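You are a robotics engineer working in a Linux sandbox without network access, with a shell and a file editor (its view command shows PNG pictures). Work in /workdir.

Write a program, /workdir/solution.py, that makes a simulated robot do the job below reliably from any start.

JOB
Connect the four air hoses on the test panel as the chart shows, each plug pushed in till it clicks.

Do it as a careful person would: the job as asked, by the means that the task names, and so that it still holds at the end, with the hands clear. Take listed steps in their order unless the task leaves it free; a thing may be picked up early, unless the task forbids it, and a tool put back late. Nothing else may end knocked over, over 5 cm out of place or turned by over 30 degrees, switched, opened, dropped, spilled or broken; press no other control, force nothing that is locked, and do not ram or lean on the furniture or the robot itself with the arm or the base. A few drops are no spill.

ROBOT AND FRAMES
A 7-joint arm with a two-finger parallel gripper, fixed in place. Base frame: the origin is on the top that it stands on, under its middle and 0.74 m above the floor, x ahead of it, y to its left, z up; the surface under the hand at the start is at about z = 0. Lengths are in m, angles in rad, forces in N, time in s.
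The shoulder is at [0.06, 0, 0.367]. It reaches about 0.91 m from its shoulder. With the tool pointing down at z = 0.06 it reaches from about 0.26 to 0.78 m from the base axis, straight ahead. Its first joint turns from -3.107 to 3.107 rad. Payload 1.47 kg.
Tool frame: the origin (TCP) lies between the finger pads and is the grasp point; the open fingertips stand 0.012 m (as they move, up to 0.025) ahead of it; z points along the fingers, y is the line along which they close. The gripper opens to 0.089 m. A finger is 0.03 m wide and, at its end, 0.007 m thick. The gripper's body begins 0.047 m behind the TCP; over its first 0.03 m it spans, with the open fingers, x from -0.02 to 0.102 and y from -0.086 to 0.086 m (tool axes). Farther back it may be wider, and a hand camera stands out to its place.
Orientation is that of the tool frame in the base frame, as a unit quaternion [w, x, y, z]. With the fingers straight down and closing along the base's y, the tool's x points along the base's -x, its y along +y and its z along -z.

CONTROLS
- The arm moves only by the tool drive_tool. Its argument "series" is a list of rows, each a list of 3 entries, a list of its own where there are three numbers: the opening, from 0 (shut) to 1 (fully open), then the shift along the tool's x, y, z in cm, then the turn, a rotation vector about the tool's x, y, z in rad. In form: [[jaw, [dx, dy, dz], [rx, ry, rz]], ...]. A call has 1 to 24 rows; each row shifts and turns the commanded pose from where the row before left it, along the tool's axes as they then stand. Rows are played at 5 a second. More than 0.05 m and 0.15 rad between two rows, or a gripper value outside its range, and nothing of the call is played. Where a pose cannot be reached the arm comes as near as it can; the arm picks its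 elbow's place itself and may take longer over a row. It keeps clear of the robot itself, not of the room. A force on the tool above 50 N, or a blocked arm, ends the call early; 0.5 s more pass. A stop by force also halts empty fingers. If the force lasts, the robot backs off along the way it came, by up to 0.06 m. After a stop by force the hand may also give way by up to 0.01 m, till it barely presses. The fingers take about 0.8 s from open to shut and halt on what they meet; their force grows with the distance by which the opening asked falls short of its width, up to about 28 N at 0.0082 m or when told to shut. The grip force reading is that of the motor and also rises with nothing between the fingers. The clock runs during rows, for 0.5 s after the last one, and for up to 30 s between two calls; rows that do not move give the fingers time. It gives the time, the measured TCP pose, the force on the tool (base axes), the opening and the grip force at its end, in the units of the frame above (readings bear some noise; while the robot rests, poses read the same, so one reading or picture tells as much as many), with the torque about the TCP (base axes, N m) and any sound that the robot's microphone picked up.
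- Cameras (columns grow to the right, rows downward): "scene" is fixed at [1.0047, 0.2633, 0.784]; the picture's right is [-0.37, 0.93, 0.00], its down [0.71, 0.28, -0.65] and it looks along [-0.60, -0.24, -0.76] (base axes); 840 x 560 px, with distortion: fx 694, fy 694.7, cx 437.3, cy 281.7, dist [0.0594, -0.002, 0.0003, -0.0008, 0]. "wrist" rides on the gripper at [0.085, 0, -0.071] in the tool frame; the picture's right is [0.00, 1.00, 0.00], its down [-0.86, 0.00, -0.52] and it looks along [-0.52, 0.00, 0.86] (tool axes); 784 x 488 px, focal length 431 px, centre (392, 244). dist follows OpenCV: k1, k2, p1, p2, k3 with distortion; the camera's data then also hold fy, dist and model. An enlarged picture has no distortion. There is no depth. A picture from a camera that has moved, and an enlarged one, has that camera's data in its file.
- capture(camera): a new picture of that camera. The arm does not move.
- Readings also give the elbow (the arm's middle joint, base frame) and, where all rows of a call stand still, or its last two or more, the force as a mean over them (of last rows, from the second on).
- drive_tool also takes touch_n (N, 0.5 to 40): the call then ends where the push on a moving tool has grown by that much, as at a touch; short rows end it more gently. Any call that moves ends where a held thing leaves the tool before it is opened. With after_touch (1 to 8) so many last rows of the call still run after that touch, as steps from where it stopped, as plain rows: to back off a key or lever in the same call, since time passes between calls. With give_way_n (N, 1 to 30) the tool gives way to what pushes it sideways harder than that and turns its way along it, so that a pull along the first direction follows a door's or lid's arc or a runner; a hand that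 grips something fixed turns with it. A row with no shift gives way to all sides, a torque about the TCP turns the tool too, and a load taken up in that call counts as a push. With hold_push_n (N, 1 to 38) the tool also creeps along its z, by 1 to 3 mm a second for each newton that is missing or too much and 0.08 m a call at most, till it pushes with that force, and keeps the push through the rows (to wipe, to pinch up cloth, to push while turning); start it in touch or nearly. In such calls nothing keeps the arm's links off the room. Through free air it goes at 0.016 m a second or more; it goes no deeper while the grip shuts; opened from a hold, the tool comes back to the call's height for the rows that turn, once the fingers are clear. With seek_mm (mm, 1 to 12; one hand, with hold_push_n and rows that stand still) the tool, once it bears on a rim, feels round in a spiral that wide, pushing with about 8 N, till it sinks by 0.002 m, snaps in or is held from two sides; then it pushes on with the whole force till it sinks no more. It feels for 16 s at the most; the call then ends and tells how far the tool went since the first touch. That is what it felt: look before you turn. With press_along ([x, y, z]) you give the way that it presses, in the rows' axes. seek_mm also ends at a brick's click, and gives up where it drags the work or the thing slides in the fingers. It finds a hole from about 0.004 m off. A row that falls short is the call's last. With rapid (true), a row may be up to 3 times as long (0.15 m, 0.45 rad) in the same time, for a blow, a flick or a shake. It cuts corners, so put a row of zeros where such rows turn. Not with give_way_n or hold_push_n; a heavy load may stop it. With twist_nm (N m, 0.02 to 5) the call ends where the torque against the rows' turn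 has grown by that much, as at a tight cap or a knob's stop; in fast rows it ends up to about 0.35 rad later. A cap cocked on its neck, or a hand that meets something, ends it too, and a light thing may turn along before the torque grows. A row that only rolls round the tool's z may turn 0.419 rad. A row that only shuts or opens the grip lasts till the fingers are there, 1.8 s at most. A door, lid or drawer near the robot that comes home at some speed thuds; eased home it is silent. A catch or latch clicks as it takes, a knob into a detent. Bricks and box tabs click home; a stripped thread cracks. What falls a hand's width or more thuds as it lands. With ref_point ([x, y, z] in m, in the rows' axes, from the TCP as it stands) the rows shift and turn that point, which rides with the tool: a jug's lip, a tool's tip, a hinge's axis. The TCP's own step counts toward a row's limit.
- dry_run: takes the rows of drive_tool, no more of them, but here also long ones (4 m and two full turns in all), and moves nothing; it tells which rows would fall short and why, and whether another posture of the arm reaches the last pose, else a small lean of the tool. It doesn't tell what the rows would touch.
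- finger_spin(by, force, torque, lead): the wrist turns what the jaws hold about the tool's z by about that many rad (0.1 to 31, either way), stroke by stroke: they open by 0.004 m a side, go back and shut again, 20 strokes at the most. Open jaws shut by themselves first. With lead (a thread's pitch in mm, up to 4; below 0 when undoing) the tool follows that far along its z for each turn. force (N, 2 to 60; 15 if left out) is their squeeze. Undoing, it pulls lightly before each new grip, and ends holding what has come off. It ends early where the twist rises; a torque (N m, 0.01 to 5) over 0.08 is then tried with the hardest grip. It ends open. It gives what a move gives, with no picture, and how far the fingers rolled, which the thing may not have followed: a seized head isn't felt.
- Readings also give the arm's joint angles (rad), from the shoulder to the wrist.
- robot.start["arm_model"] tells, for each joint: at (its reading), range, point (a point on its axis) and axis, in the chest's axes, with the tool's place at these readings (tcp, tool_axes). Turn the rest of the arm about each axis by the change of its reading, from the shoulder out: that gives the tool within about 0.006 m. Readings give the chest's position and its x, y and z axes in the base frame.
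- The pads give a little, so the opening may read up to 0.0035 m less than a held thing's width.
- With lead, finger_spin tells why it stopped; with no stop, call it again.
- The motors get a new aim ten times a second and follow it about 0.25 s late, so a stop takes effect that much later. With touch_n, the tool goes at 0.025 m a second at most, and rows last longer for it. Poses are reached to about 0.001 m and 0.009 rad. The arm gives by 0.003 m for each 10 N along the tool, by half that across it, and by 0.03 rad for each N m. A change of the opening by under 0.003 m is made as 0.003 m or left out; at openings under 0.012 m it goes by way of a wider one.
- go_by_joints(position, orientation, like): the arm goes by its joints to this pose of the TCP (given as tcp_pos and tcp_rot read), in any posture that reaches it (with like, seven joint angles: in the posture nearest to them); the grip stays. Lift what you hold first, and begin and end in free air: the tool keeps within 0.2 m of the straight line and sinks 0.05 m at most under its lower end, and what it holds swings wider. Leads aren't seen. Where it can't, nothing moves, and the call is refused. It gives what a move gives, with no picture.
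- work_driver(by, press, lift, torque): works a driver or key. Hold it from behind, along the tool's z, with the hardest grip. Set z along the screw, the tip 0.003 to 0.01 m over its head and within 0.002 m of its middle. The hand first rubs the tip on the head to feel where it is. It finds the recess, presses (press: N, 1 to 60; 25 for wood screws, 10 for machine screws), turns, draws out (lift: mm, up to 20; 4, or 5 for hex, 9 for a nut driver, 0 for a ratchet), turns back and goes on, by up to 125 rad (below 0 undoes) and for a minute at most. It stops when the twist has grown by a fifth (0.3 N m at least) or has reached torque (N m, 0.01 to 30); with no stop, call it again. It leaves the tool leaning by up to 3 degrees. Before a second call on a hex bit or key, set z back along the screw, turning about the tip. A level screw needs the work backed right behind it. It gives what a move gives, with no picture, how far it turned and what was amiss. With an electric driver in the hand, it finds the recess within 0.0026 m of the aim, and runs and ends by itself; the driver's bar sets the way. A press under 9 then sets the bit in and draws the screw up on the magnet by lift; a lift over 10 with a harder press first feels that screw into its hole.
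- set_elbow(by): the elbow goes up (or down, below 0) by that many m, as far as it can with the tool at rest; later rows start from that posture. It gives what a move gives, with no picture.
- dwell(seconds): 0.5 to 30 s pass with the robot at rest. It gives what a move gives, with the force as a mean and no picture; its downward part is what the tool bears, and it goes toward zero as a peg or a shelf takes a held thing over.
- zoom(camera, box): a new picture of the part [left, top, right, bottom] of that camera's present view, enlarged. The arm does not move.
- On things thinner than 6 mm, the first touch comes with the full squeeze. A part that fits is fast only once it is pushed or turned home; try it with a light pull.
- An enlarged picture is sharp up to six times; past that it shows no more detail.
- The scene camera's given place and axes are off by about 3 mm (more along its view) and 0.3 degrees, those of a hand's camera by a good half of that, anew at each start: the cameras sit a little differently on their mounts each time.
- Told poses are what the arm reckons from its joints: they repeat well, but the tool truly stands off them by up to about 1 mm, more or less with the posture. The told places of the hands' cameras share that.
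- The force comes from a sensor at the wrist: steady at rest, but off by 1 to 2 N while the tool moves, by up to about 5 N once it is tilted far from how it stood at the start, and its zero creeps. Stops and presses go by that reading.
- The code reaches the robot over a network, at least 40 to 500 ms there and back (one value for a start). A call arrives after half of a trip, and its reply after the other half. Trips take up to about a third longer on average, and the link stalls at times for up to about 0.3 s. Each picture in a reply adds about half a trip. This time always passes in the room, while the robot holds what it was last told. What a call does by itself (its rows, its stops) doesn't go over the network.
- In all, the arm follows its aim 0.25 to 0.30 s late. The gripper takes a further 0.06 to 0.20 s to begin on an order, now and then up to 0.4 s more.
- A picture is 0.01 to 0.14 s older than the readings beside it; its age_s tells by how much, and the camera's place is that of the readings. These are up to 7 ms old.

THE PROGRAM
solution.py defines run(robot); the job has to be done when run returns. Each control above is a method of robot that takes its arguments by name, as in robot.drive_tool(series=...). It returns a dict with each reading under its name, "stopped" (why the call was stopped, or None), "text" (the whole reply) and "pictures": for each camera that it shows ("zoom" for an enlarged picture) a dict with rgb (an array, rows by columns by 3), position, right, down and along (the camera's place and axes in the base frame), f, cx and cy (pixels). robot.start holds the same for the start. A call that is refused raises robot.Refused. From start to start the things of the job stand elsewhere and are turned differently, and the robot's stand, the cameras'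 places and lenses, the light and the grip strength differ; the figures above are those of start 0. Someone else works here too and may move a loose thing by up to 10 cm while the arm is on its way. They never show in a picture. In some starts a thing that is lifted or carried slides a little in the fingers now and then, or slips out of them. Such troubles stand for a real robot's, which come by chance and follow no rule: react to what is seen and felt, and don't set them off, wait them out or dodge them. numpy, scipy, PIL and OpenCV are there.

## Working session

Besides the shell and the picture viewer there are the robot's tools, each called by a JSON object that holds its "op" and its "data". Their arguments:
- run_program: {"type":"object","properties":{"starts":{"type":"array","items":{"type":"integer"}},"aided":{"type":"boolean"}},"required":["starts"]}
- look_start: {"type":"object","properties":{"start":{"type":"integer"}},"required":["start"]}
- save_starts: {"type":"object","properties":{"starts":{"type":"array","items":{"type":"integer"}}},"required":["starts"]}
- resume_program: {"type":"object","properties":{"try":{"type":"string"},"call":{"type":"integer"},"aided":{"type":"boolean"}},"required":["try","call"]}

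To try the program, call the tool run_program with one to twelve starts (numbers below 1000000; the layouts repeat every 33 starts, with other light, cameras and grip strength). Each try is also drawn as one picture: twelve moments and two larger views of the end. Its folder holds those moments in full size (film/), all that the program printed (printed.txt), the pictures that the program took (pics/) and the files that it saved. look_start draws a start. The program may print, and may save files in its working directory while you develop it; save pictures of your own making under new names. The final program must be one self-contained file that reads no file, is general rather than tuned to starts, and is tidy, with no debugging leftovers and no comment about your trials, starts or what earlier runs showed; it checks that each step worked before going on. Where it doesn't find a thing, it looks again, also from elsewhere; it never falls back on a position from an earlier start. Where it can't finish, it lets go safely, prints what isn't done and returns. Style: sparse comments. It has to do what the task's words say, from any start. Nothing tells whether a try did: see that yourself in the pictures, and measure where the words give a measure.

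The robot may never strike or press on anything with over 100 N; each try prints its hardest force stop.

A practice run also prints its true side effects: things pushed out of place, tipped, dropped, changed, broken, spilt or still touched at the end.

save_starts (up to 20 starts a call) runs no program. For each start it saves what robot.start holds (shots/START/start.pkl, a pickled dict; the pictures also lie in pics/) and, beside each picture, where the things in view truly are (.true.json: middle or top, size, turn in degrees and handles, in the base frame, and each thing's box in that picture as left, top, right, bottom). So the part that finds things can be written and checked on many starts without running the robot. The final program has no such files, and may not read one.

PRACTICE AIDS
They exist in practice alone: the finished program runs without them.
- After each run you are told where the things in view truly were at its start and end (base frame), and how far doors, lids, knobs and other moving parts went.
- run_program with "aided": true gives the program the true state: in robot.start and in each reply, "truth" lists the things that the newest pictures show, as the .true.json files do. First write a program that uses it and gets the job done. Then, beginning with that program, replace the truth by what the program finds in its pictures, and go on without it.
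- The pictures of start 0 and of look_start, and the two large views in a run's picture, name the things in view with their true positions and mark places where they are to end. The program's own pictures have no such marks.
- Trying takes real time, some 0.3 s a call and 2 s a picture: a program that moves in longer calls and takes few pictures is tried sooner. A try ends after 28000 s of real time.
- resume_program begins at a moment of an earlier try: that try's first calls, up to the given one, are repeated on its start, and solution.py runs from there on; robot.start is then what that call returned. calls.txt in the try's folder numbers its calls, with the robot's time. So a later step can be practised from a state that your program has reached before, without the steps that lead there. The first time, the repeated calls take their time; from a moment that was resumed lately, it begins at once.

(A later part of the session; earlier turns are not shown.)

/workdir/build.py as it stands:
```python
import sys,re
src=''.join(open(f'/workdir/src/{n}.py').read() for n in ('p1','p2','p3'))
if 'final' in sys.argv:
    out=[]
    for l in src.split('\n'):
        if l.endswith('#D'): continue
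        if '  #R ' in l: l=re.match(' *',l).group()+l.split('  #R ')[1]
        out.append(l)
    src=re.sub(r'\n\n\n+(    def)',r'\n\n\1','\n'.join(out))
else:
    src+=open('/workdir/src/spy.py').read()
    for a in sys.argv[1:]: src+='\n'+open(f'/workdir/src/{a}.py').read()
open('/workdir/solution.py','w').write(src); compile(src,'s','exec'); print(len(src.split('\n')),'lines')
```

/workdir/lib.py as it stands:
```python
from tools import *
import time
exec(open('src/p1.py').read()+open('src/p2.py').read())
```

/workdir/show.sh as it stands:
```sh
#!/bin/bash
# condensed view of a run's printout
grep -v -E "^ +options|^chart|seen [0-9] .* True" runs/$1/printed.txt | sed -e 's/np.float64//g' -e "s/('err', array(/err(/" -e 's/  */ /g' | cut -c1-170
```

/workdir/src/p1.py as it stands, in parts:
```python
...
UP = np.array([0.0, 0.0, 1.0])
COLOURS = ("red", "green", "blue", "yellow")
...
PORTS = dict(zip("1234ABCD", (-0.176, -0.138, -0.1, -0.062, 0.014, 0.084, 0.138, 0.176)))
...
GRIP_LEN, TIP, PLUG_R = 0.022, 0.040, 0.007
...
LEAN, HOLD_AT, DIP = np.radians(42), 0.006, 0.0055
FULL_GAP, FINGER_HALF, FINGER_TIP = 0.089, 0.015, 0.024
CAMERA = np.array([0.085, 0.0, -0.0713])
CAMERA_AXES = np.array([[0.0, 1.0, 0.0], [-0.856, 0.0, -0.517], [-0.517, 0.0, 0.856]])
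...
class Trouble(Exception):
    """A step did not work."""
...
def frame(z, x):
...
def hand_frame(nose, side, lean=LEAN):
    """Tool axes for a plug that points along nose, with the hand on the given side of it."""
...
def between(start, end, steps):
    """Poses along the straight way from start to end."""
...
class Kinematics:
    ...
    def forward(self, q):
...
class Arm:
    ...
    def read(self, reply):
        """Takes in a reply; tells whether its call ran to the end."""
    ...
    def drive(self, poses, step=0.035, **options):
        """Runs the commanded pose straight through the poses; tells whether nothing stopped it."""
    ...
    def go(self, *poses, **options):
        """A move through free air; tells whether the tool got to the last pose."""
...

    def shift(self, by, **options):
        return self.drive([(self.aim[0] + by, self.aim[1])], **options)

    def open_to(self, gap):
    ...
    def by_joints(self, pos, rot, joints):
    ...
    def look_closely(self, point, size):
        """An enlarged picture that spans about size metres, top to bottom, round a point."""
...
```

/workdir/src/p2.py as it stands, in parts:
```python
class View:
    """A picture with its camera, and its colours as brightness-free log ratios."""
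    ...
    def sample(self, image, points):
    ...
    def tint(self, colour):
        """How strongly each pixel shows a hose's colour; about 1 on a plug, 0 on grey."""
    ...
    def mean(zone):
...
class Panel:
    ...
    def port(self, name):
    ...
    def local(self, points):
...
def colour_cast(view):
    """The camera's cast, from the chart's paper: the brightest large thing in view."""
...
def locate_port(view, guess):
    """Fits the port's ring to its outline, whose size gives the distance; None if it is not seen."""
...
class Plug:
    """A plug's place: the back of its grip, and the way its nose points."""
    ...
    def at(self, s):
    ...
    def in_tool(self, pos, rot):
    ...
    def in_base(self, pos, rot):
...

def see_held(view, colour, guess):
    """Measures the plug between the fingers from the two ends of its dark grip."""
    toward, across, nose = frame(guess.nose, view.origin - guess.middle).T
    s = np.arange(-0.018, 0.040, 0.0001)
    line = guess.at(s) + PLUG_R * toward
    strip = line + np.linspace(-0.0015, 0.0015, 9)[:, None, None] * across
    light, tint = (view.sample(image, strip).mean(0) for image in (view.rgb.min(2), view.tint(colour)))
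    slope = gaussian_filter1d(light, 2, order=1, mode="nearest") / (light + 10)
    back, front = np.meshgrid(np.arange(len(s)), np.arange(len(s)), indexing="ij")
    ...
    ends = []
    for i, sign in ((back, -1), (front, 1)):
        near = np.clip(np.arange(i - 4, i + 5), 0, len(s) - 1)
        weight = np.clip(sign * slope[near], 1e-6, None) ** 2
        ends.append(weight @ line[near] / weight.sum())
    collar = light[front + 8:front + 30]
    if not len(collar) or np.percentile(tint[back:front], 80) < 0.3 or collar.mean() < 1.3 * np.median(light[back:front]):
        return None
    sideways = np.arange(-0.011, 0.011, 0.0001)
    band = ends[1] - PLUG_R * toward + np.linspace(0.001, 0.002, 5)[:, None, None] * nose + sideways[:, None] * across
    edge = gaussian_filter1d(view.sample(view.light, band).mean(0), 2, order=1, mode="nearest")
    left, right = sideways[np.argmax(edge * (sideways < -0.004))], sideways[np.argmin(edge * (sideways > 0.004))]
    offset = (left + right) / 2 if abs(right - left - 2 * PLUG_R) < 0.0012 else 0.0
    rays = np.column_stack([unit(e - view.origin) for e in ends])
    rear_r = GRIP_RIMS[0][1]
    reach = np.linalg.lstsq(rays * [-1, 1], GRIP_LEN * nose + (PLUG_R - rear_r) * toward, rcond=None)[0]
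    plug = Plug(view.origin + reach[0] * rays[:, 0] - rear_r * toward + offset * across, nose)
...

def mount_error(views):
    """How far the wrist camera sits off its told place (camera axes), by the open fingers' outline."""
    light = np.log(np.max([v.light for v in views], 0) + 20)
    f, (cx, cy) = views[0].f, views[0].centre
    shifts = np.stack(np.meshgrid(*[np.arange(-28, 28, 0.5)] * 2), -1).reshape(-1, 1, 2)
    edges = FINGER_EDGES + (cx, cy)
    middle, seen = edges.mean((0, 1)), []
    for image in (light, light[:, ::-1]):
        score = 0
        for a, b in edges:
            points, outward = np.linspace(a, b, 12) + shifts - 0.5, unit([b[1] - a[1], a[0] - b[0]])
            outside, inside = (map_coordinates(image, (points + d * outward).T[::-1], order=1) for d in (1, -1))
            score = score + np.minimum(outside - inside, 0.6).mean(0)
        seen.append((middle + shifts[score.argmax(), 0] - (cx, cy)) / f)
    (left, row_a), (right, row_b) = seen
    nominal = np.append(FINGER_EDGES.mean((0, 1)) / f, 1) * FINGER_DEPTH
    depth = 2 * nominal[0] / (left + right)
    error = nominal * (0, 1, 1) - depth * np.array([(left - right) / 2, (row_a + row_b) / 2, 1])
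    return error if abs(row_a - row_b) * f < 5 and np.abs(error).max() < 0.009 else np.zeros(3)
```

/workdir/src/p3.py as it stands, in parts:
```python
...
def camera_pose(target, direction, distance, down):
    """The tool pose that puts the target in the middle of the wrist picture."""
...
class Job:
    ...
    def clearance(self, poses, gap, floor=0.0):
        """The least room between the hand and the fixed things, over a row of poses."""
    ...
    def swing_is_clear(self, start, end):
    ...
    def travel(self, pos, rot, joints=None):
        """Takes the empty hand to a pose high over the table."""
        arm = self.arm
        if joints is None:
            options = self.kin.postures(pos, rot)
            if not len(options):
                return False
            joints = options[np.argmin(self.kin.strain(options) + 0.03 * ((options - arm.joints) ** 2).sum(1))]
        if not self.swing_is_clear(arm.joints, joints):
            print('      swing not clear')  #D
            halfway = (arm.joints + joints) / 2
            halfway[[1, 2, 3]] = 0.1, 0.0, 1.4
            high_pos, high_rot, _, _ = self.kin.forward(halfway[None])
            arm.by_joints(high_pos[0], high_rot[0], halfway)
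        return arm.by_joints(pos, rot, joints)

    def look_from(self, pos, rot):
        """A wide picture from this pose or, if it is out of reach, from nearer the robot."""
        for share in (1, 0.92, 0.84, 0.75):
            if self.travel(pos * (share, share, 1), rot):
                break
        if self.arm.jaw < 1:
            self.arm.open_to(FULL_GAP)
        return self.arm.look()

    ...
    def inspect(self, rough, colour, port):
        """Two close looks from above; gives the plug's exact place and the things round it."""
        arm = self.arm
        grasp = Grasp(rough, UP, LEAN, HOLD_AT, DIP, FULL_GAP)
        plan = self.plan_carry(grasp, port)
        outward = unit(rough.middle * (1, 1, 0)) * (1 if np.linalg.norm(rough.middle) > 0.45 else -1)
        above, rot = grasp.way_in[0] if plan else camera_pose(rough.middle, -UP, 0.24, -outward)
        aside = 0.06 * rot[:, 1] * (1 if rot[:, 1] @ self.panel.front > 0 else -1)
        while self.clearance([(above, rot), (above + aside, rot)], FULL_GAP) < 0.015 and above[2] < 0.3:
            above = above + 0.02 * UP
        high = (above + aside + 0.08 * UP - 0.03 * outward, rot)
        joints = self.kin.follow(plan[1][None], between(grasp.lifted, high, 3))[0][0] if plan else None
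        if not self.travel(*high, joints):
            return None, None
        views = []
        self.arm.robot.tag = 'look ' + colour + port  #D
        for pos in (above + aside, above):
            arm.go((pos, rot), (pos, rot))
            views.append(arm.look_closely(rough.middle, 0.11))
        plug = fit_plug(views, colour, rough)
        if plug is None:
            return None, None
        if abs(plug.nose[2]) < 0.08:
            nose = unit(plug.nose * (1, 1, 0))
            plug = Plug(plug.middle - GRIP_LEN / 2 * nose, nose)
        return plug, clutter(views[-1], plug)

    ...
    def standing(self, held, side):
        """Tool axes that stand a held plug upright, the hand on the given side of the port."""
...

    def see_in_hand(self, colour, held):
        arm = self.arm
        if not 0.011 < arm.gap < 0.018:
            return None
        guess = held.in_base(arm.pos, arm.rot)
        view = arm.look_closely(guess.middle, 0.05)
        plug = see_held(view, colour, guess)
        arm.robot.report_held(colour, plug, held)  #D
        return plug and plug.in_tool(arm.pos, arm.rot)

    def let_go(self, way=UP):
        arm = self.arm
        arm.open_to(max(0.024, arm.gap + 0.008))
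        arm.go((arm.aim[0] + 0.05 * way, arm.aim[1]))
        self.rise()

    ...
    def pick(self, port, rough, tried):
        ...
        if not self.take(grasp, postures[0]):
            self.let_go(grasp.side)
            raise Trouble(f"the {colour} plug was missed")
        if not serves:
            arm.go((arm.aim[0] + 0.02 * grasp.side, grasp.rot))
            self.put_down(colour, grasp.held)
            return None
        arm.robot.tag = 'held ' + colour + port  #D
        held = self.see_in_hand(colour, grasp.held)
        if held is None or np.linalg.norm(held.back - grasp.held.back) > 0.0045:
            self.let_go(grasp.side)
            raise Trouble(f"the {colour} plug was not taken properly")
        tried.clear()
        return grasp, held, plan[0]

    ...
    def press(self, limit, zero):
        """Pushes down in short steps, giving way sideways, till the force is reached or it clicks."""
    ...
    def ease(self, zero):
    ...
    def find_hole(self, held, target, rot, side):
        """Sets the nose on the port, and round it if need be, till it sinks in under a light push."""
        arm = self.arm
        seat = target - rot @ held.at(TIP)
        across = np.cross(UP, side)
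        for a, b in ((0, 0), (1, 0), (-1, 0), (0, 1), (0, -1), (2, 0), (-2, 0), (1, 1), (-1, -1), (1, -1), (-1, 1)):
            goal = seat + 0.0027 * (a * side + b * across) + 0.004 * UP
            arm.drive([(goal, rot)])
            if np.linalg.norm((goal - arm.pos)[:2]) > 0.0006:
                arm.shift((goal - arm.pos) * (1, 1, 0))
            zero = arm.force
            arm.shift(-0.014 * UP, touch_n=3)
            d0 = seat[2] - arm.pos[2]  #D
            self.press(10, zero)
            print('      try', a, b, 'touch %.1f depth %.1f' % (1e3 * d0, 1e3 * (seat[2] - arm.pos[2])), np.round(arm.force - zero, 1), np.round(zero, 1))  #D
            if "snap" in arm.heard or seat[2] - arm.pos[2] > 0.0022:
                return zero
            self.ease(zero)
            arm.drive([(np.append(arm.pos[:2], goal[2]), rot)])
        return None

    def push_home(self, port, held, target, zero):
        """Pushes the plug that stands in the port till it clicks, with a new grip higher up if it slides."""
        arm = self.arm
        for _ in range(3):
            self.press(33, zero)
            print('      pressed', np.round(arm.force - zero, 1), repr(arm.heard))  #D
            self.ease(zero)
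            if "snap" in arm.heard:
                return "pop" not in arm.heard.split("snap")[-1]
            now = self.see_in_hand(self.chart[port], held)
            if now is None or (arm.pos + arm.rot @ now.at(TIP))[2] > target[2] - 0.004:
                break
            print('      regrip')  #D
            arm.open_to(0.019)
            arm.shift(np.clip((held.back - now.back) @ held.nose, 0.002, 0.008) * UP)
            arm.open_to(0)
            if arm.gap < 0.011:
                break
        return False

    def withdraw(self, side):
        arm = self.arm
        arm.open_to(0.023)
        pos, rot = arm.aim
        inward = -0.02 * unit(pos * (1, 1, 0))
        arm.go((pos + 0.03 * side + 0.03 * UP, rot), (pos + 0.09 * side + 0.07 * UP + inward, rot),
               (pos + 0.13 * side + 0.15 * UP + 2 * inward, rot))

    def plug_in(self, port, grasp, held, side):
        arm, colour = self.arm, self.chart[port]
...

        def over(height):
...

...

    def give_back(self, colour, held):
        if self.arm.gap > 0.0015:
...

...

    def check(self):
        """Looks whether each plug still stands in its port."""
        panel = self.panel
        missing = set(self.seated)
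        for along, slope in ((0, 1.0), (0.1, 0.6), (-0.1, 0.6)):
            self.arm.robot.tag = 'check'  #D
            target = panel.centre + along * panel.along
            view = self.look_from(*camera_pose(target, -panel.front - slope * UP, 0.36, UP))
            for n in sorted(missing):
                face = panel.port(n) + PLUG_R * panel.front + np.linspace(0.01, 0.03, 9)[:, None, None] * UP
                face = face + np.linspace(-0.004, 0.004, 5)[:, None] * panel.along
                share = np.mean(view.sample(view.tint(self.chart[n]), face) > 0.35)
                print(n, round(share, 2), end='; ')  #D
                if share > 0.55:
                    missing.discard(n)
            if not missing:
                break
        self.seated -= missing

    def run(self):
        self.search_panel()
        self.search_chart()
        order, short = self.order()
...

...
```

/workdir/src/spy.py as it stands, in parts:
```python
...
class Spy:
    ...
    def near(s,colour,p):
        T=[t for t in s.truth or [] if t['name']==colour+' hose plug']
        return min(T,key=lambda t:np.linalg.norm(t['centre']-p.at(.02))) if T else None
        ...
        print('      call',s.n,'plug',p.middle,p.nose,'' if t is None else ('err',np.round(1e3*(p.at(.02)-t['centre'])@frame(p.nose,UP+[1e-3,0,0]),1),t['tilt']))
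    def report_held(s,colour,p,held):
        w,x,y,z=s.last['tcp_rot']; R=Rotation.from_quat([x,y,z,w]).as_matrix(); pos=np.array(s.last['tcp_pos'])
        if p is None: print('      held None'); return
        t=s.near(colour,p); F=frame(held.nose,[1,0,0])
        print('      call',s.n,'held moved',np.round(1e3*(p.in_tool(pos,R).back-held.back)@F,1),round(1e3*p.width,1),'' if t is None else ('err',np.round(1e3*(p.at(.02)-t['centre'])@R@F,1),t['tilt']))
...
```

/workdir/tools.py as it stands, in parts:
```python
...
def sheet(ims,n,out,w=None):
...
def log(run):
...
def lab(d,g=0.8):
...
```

View /workdir/tmp/a.png

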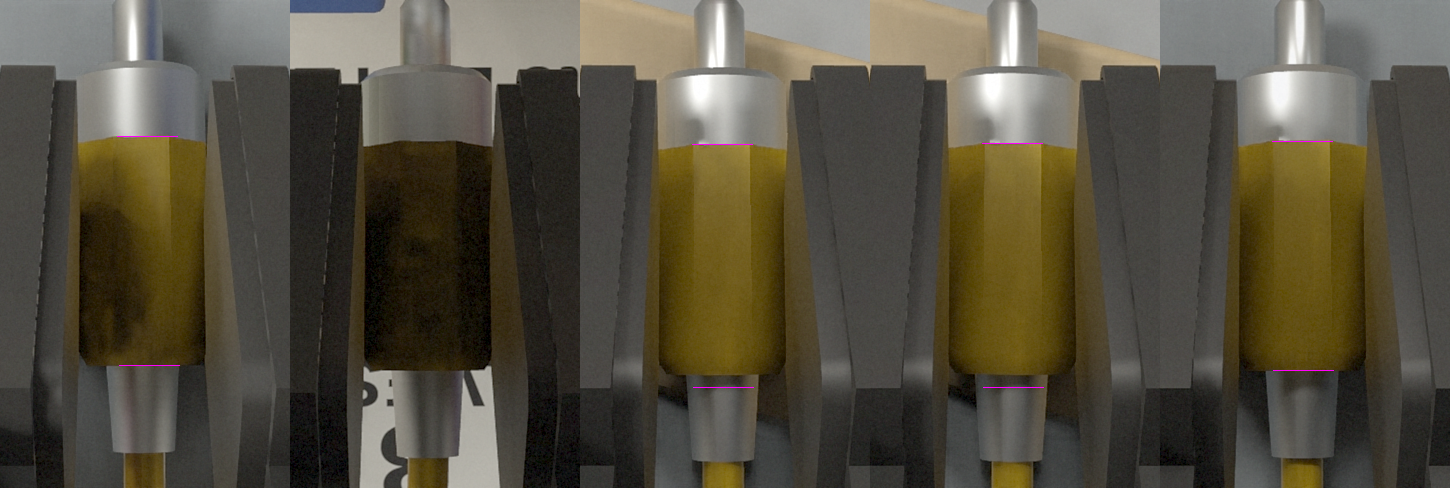

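```bash
cd /workdir; cat > t5.py <<'E'
from lib import *
for run in ('012_start6','012_start7'):
  L=log(run)
  for a,b in zip(L,L[1:]):
    if a['tag'].startswith('port') and b['n']==a['n']+1:
        print(a['n'],a['tag'],a.get('age_s'),np.round(1e3*(np.array(a['position'])-b['position']),2),np.round(1e3*(np.array(a['position'])-a['pos']),1),np.round(1e3*(np.array(a['along'])-b['along']),1))
L=log('012_start6')
sheet([lab(d) for d in L if d['n'] in (223,225,186,188,253,255)],2,'tmp/a.png',700)
E
python t5.py
```

```text
29 port red2 0.115 [-0.1  0.  -0.1] [  5.7 111.2  -5. ] [0. 0. 0.]
67 port redA 0.113 [-0.1 -0.2 -0.5] [  4.9 111.   -5.9] [-0.5 -0.1  0.5]
103 port greenC 0.111 [ 0.   0.  -0.2] [  4.9 111.2  -4.7] [ 0.1 -0.1  0.3]
151 port green4 0.115 [-0.2  0.  -0.4] [  5.8 111.3  -4.6] [ 0.1 -0.1  0.3]
188 port blueB 0.132 [-0.2 -0.1 -0.5] [  5.  110.3  -5. ] [ 0.  -0.1  0.5]
225 port yellow3 0.106 [-1.1 -0.5 -0.7] [  3.5 110.1  -8. ] [-1.1 -0.1  0.4]
255 port yellow3 0.132 [ 0.4 -0.7 -1.2] [  5.7 111.7  -4.3] [-0.5 -0.1  0.4]
283 port yellow3 0.107 [0. 0. 0.] [  5.5 111.1  -4.8] [-0.1  0.1 -0.1]
386 port yellow3 0.112 [-0.1 -0.2 -0.3] [  4.9 111.5  -4. ] [-0.1  0.   0.3]
415 port yellow3 0.102 [ 0.1  0.  -0.1] [  5.4 111.2  -4.6] [0.  0.  0.2]
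462 port blue1 0.13 [0.1 0.  0.1] [-17.9 109.8  -4.7] [-0.1  0.  -0.1]
500 port yellowD 0.11 [-0.1 -0.1 -0.2] [  6.  110.7  -3.9] [ 0.1 -0.1  0.4]
569 port yellow3 0.121 [0.1 0.  0.1] [  5.5 111.1  -4.7] [-0.3  0.1 -0.2]
29 port red2 0.045 [-0.2  0.  -0.9] [ -9.  110.5  -4.1] [-0.4 -0.2  0.3]
65 port redA 0.037 [ 0.   0.  -0.1] [ -8.3 110.4  -3.4] [0.2 0.  0.1]
99 port green4 0.046 [-0.1 -0.1 -0.2] [ -7.9 110.7  -3. ] [-0.1 -0.1  0.2]
134 port greenC 0.015 [ 0.2  0.  -0.2] [ -8.6 110.4  -3.8] [-0.3 -0.1  0.4]
169 port blueB 0.031 [ 0.1  0.1 -0.2] [ -8.6 110.4  -3.2] [-0.1 -0.1  0.3]
205 port yellow3 0.025 [ 0.  -0.1 -0.2] [ -7.7 110.7  -3.5] [-0.1  0.   0. ]
241 port blue1 0.029 [0.9 0.9 2.8] [-32.  105.6  -5.1] [ 0.6  0.7 -1.5]
278 port yellowD 0.04 [ 0.2  0.1 -0.1] [ -8.1 110.5  -3.7] [-0.3 -0.1  0.2]
```

View /workdir/tmp/a.png

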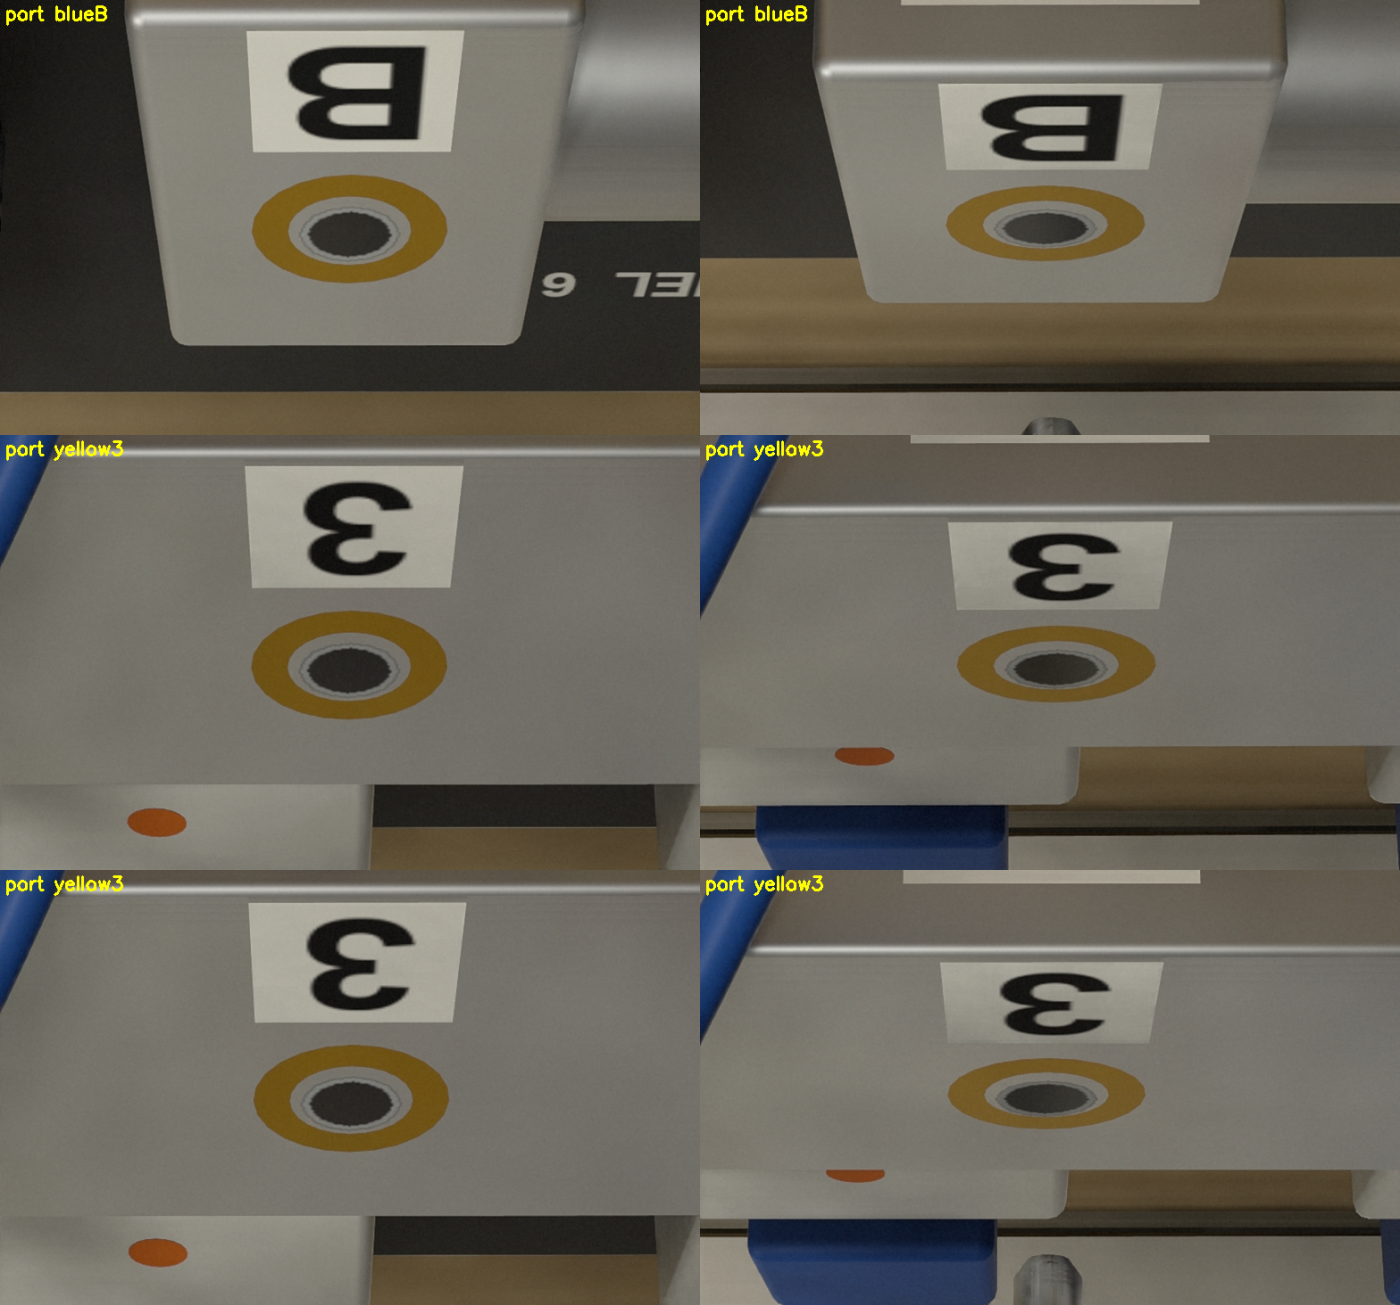

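```bash
cd /workdir; cat > ed.py <<'E'
def sub(f,a,b,n=1):
    f=f'/workdir/src/{f}.py'; s=open(f).read(); assert s.count(a)>=1,(f,a); open(f,'w').write(s.replace(a,b) if n==0 else s.replace(a,b,n))
def cut(f,a,b,new):
    f=f'/workdir/src/{f}.py'; s=open(f).read(); i=s.index(a); j=s.index(b,i); open(f,'w').write(s[:i]+new+s[j:])
E
python - <<'E'
from ed import *
cut('p2','def see_held(','    sideways = np.arange','''def see_held(view, guess):
    """Measures the plug between the fingers from the two ends of its grip; None if it is not seen."""
    toward, across, nose = frame(guess.nose, view.origin - guess.middle).T
    s = np.arange(-0.018, 0.040, 0.0001)
    line = guess.at(s) + PLUG_R * toward
    strip = line + np.linspace(-0.002, 0.002, 13)[:, None, None] * across
    least, most = (view.sample(image, strip).mean(0) for image in (view.rgb.min(2), view.rgb.max(2)))
    metal = (least + 1) / (most + 8)
    step = gaussian_filter1d(metal, 3, order=1, mode="nearest")
    back, front = np.meshgrid(np.arange(len(s)), np.arange(len(s)), indexing="ij")
    score = (step[front] - step[back]) * (np.abs(s[front] - s[back] - GRIP_LEN) < 0.0025)
    back, front = np.unravel_index(score.argmax(), score.shape)
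    slope = gaussian_filter1d(least, 1.5, order=1, mode="nearest")
    ends = []
    for i, sign in ((back, -1), (front, 1)):
        near = np.clip(np.arange(i - 4, i + 5), 0, len(s) - 1)
        weight = np.clip(sign * slope[near], 1e-6, None) ** 2
        ends.append(weight @ line[near] / weight.sum())
    collar = metal[front + 8:front + 30]
    if not len(collar) or collar.mean() < np.median(metal[back:front]) + 0.15:
        return None
''')
sub('p2','''def mount_error(''','''def colour_at(view, plug):
    """The hose colour that a plug's grip shows most."""
    points = plug.at(np.linspace(0.004, GRIP_LEN - 0.002, 12))
    return max(COLOURS, key=lambda colour: np.percentile(view.sample(view.tint(colour), points), 75))


def mount_error(''')
E
cat > t6.py <<'E'
from lib import *
import re,sys,glob
p=Plug(np.zeros(3),np.array([1.,0,0])); rot=hand_frame(p.nose,UP,LEAN); corner=np.array([-FINGER_HALF,0,FINGER_TIP]); pos=p.at(HOLD_AT)-DIP*UP-rot@corner; held=p.in_tool(pos,rot)
F=frame(held.nose,[1,0,0])
for run in sys.argv[1:]:
    L=log(run); m=np.array(re.search(r'mount \[(.*?)\]',open(f'runs/{run}/printed.txt').read()).group(1).split(),float)*1e-3
    cast=colour_cast(View([d for d in L if d['tag']=='chart'][0]))
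    out={'held':[],'port':[]}
    for a,d in zip(L,L[1:]):
        if d['tag'].startswith('held') or (d['tag'].startswith('port') and d['n']==a['n']+1):
            v=View(d,m,cast); R=Rotation.from_matrix(v.axes.T@CAMERA_AXES).as_matrix(); pos=np.array(d['position'])-R@CAMERA
            g=held.in_base(pos,R); q=see_held(v,g); c=re.match(r'\w+ ([a-z]+)',d['tag']).group(1)
            if q is None: print(run,d['n'],'None'); continue
            t=min([t for t in d['truth'] if t['name']==c+' hose plug'],key=lambda t:np.linalg.norm(t['centre']-q.at(.02)))
            e=1e3*(q.at(.02)-t['centre'])@R@F
            out[d['tag'][:4]].append(e)
            if colour_at(v,q)!=c: print(run,d['n'],d['tag'],'colour',colour_at(v,q))
    for k,e in out.items(): print(run,k,np.round(np.array(e)[:,0],1),np.round(np.std(e,0),1))
E
python t6.py 012_start6 012_start4 012_start1 012_start7 011_start0
```

```text
012_start6 held [ 0.3  0.3  0.4 -0.2  0.2  0.4  0.4  0.5  0.5  0.8  1.   0.6  0.3 -1.5  0.1  1.   0.7  0.3] [0.5 0.7 0.4]
012_start6 port [-0.5 -0.6  0.  -0.7 -0.2 -0.5  0.1  0.  -0.3 -0.9 -0.8 -0.9 -0.5] [0.3 0.3 0.3]
012_start4 held [-0.1 -1.8  0.1 -0.4 -0.3 -0.3 -1.2  0.1 -0.2 -0.2] [0.6 0.5 0.7]
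012_start4 port [-1.  -2.7 -0.6 -1.2 -0.7 -1.  -2.6 -1.8 -1.2 -1.2] [0.7 0.3 0.4]
012_start1 held [-1.3 -0.6 -1.2 -0.5 -0.6 -1.1 -0.7 -0.5] [0.3 0.6 0.3]
012_start1 port [-1.  -1.3 -0.8 -1.8 -1.8 -1.5 -1.8 -1.8] [0.4 0.2 0.3]
012_start7 held [2.  0.8 2.  0.1 0.1 2.5 0.3 0.1] [0.9 0.4 0.9]
012_start7 port [-0.8 -1.1 -1.1 -1.3 -1.3 -0.8 -0.4 -0.2] [0.4 0.3 0.6]
011_start0 held [-0.3 -0.4 -0.5 -0.4 -0.7 -0.1 -0.4 -0.6] [0.2 0.7 0.4]
011_start0 port [-3.3 -1.3 -1.2 -1.7 -1.8 -1.8 -2.2 -1.7] [0.6 0.2 0.2]
```

```bash
cd /workdir; ./show.sh 012_start4 | grep -v -E "ring|call .* plug|touch True" | head -90
```

```text
mount [-1.7 -0.2 -0.9] panel [ 0.643 -0.088 0.042] [-0.999 0.054 0. ]
== red 2 [ 0.76 -0.006 0.012] [-0.113 0.088 -0.03 ] [ 0.991 -0.131 0. ] 2
 call 27 held moved [-1.4 0.5 0. ] 14.6 err([-0.1, 0.6, 1.6]), 90)
 call 34 held moved [-0.4 -0.9 -0.6] 13.1 err([-1.1, -0.4, -0.4]), 1)
 try 0 0 touch 1.0 depth 3.7 [-3.9 -0.6 10.8] [ 0.1 -0.4 -0.8]
 pressed [-1.7 -0.3 15.1] 'snap'
 SEATED red 2 offset [ -0.4 0.4 -10.4] az 12 t 69.9
== red A [ 0.431 -0.012 0.012] [ 0.215 0.064 -0.03 ] [-0.991 0.131 0. ] 1
 call 65 held moved [-0.8 0.3 0.2] 13.6 err([-0.2, -0.2, 0.3]), 90)
 call 72 held moved [-0.7 -0.1 -1. ] 13.7 err([-1. , 0.7, -0.3]), 0)
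 try 0 0 touch 0.9 depth 4.5 [-1.3 0.8 10.7] [ 0.1 -0.3 -1. ]
 pressed [-1.8 0.3 15. ] 'snap'
 SEATED red A offset [-0.1 -0.2 -9.7] az 0 t 116.6
== green 4 [0.761 0.035 0.012] [-0.111 0.13 -0.03 ] [ 0.991 -0.131 0. ] 2
 call 102 held moved [-0.9 0.4 0.3] 14.6 err([0. , 0.5, 1.8]), 90)
 call 109 held moved [-0.3 0.5 -0.8] 14.0 err([-0.8, 0.1, 0.1]), 1)
 try 0 0 touch 0.2 depth 4.4 [-1.6 0.3 10.8] [ 0.2 -0.6 -0.7]
 pressed [-1.3 0.6 13.9] 'snap'
 SEATED green 4 offset [ 0.1 -1.1 -9.9] az 0 t 167.1
== green C [0.372 0.035 0.012] [ 0.277 0.108 -0.03 ] [-0.924 0.383 0. ] 1
 call 139 held moved [-1. 0. -0.7] 12.7 err([-0.6, -0.3, 0.3]), 90)
 call 145 held moved [-0.3 -0.5 -0.2] 13.8 err([-1.1, 0.1, -0.2]), 0)
 try 0 0 touch 1.0 depth 4.2 [-3.8 1. 10.2] [ 0.3 -0.6 -0.6]
 pressed [-3.2 0.3 12.3] 'snap'
 SEATED green C offset [ -0.3 0.8 -10.5] az 0 t 208.6
== blue B [0.317 0.087 0.012] [ 0.335 0.158 -0.03 ] [-0.991 0.131 0. ] 2
 call 171 held moved [-0.7 0.6 -0.5] 13.7 err([-0.5, 0.1, 0.7]), 90)
 call 178 held moved [-0.3 -1.1 0.1] 13.8 err([-0.7, 0.2, 0.4]), 0)
 try 0 0 touch 2.0 depth 4.5 [-3.6 0.4 10.9] [ 0.4 -0.8 -1. ]
 pressed [-1.7 0.4 11.8] 'snap'
 SEATED blue B offset [ -0.1 0.6 -10.7] az 0 t 251.6
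== yellow 3 [0.763 0.118 0.012] [-0.109 0.212 -0.03 ] [ 0.991 -0.131 0. ] 2
 call 204 held moved [-1.5 0.2 0.1] 14.6 err([-0.5, 0.4, 1.8]), 90)
 held None
 put down [0.693 0.014 0.012] [-0.883 -0.469 -0. ] 4.4
Trying again: the yellow plug did not get to port 3.
== yellow 3 [0.7 0.004 0.012] [-0.052 0.095 -0.03 ] [ 0.259 -0.966 0. ] 2
 touch False -2.9 -0.0 gap 0.0136
 call 234 held moved [-2.2 -0.4 0.4] 14.3 err([-1.4, -1.1, -0.4]), 79)
 call 241 held moved [-1.9 0.9 1.4] 14.9 err([-2.8, 0.7, -0.4]), 8)
 try 0 0 touch 0.4 depth 0.5 [-1.7 0. 11. ] [ 0.4 -0.9 -1.1]
 try 1 0 touch 0.3 depth 0.8 [-1.9 0.2 10.7] [ 0.4 -0.9 -0.9]
 try -1 0 touch 0.2 depth 3.4 [-2.7 -0.8 10.8] [ 0.6 -0.6 -1.1]
 pressed [-6.3 0.3 34.2] ''
 call 280 held moved [-1.4 0. -9.4] 15.3 err([-3.9, 0.5, -0.5]), 8)
 regrip
 pressed [-1.8 0.1 13.8] 'snap'
 SEATED yellow 3 offset [ -5.9 -0.2 -12.2] az 0 t 392.6
== blue 1 [0.804 0.094 0.012] [-0.151 0.19 -0.03 ] [0.5 0.866 0. ] 1
 call 308 held moved [-0.9 -0.1 0.3] 13.6 err([-0.2, 0.6, 1. ]), 90)
 call 314 held moved [-1.2 -0. -0.5] 13.7 err([-2.1, 0.3, -0.7]), 1)
 try 0 0 touch 1.2 depth 5.4 [-2.1 0. 11.3] [ 1.1 -0.8 -0.5]
 pressed [-0.9 -0.8 13.4] 'snap'
 SEATED blue 1 offset [ -0.7 0.4 -10.6] az 24 t 442.4
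== yellow D [0.426 0.059 0.012] [ 0.224 0.135 -0.03 ] [-0.707 0.707 0. ] 1
 call 346 held moved [-1. 0.5 0.2] 13.7 err([-0.6, 0.8, 0.9]), 90)
 held None
 put down [0.503 0.1 0.012] [-0.779 0.627 -0. ] 1.9
Trying again: the yellow plug did not get to port D.
== yellow D [0.487 0.099 0.012] [ 0.165 0.178 -0.03 ] [-0.131 0.991 0. ] 1
 call 373 held moved [-1.1 0.6 -0.3] 13.7 err([-0.5, 0.7, 1.3]), 90)
 call 379 held moved [-1. -1. -0.6] 13.7 err([-1.4, 0.2, 0.6]), 0)
 try 0 0 touch 0.6 depth 5.3 [-2.2 -0.7 11.1] [ 0.9 -0.6 -1. ]
 pressed [-0.4 -0.9 8.7] 'snap'
 SEATED yellow D offset [ -0.6 0.4 -10.4] az 0 t 521.2
1 0.82; 2 0.8; 3 0.49; 4 0.98; A 0.98; B 0.96; C 0.96; D 0.78; 3 0.36; 3 0.76; All four hoses are connected.
```

```bash
cd /workdir; python - <<'E'
from ed import *
sub('p1','''    def shift(self, by''','''    def settle(self):
        for _ in range(6):
            pos = self.pos
            if not self.drive([self.aim]) or np.linalg.norm(self.pos - pos) < 0.0005:
                break

    def shift(self, by''')
cut('p3','        if not self.swing_is_clear(arm.joints, joints):','    def look_from','''        if self.swing_is_clear(arm.joints, joints) and arm.by_joints(pos, rot, joints):
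            return True
        print('      by way of high')  #D
        way = np.linspace(arm.joints, joints, 4)[:3]
        way[:, 1:4] = 0.1, 0.0, 1.4
        for step in zip(*self.kin.forward(way)[:2], way):
            arm.by_joints(*step)
        return arm.by_joints(pos, rot, joints)

''')
sub('p3','''            arm.go((pos, rot), (pos, rot))
''','''            arm.go((pos, rot))
            arm.settle()
''')
cut('p3','    def see_in_hand(','    def let_go','''    def see_in_hand(self, held, colour=None):
        """Where the plug sits in the hand; None if there is none, or one of another colour."""
        arm = self.arm
        if not 0.011 < arm.gap < 0.018:
            return None
        guess = held.in_base(arm.pos, arm.rot)
        view = arm.look_closely(guess.middle, 0.05)
        plug = see_held(view, guess)
        arm.robot.report_held(plug, held)  #D
        if plug is None or colour not in (None, colour_at(view, plug)):
            return None
        return plug.in_tool(arm.pos, arm.rot)

''')
sub('p3','self.see_in_hand(colour, grasp.held)','self.see_in_hand(grasp.held, colour)')
sub('spy','def report_held(s,colour,p,held):','def report_held(s,p,held):')
sub('spy',"t=s.near(colour,p); F=frame","t=s.near('',p); F=frame")
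sub('spy',"if t['name']==colour+' hose plug']","if t['name'].endswith(colour+' hose plug')]")
sub('p3','''            arm.drive([(goal, rot)])
''','''            arm.drive([(goal, rot)] * 3)
''')
cut('p3','    def push_home(','    def withdraw','''    def push_home(self, held, target, zero):
        """Pushes the plug that stands in the port till it clicks, with a new grip if it slides or jams."""
        arm = self.arm
        for attempt in range(3):
            if "snap" in arm.heard:
                break
            now = self.see_in_hand(held)
            depth = 0 if now is None else (target - arm.pos - arm.rot @ now.at(TIP))[2]
            if depth < (0.003 if attempt else 0.0018):
                break
            if attempt:
                print('      regrip', round(1e3 * depth, 1))  #D
                arm.open_to(0.019)
                arm.shift(np.clip((held.back - now.back) @ held.nose, 0.002, 0.008) * UP)
                arm.open_to(0)
            self.press(33, zero)
            print('      pressed', np.round(arm.force - zero, 1), repr(arm.heard))  #D
            self.ease(zero)
        self.ease(zero)
        return "snap" in arm.heard and "pop" not in arm.heard.split("snap")[-1]

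''')
cut('p3','    def plug_in(','    def give_back','''    def carry(self, port, grasp, held, side):
        """Stands the plug over its port; gives the port's exact place, or None."""
        arm = self.arm
        rot, target = self.standing(held, side), self.panel.port(port)
        tip = rot @ held.at(TIP)
        near = (target - tip + 0.055 * UP + 0.05 * side, rot)
        lifted = grasp.lifted
        while self.clearance(between(lifted, near, 10)[:-1], arm.gap) < 0.025 and lifted[0][2] < 0.2:
            lifted = (lifted[0] + 0.02 * UP, lifted[1])
        arm.robot.tag = 'carry ' + self.chart[port] + port  #D
        way = [(arm.aim[0] + 0.02 * grasp.side, grasp.rot), lifted, near]
        found = None
        for height in (0.045, 0.014):
            if not arm.go(*way, (target - tip + height * UP, rot)) or arm.gap < 0.011:
                return None
            way = []
            arm.robot.tag = 'port ' + self.chart[port] + port  #D
            arm.settle()
            seen = locate_port(arm.look_closely(target, 0.035), target)
            print(None if seen is None else np.round(1e3 * (self.panel.local(seen) - (PORTS[port], 0, 0)), 1))  #D
            if seen is not None:
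                found = target = seen
        return found

    def plug_in(self, port, grasp, held, side):
        arm, colour = self.arm, self.chart[port]
        rot = self.standing(held, side)
        turned = np.column_stack([side, np.cross(UP, side), UP])
        bias = turned @ (np.sum(self.offsets, 0) / (len(self.offsets) + 1) * np.array([1, 1, 0]))
        target = self.carry(port, grasp, held, side)
        for _ in range(0 if target is None else 2):
            now = self.see_in_hand(held)
            if now is None:
                break
            arm.heard = arm.heard.replace("snap", "")
            zero = self.find_hole(now, target + bias, rot, side)
            if zero is not None and self.push_home(now, target, zero):
                self.offsets.append(np.clip((arm.pos + rot @ now.at(TIP) - target) @ turned, -0.002, 0.002))
                print('   SEATED', colour, port, 'offset', np.round(1e3 * (arm.pos + rot @ now.at(TIP) - target) @ turned, 1), 'az', round(np.degrees(np.arccos(min(1, side @ self.panel.front)))), 't', arm.robot.last['time_s'])  #D
                self.seated.add(port)
                self.withdraw(side)
                return
            arm.go((arm.pos + 0.02 * UP, rot))
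            arm.settle()
            if zero is None:
                break
        self.give_back(colour, held)
        raise Trouble(f"the {colour} plug did not get into port {port}")

''')
cut('p3','    def check(self):','    def run(self)','''    def check(self):
        """Looks whether each plug still stands in its port; a port whose ring shows is empty."""
        panel = self.panel
        unsure = set(self.seated)
        for along, slope in ((0, 1.0), (0.1, 0.6), (-0.1, 1.6)):
            self.arm.robot.tag = 'check'  #D
            target = panel.centre + along * panel.along
            view = self.look_from(*camera_pose(target, -panel.front - slope * UP, 0.36, UP))
            for n in sorted(unsure):
                face = panel.port(n) + PLUG_R * panel.front + np.linspace(0.012, 0.028, 9)[:, None, None] * UP
                face = face + np.linspace(-0.004, 0.004, 5)[:, None] * panel.along
                share = np.mean(view.sample(view.tint(self.chart[n]), face) > 0.35)  #D
                print(n, round(share, 2), end='; ')  #D
                if np.mean(view.sample(view.tint(self.chart[n]), face) > 0.35) > 0.7:
                    unsure.discard(n)
                elif locate_port(self.arm.look_closely(panel.port(n), 0.07), panel.port(n)) is not None:
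                    unsure.discard(n)
                    self.seated.discard(n)
            if not unsure:
                break

''')
E
python build.py
```

```text
1223 lines
```

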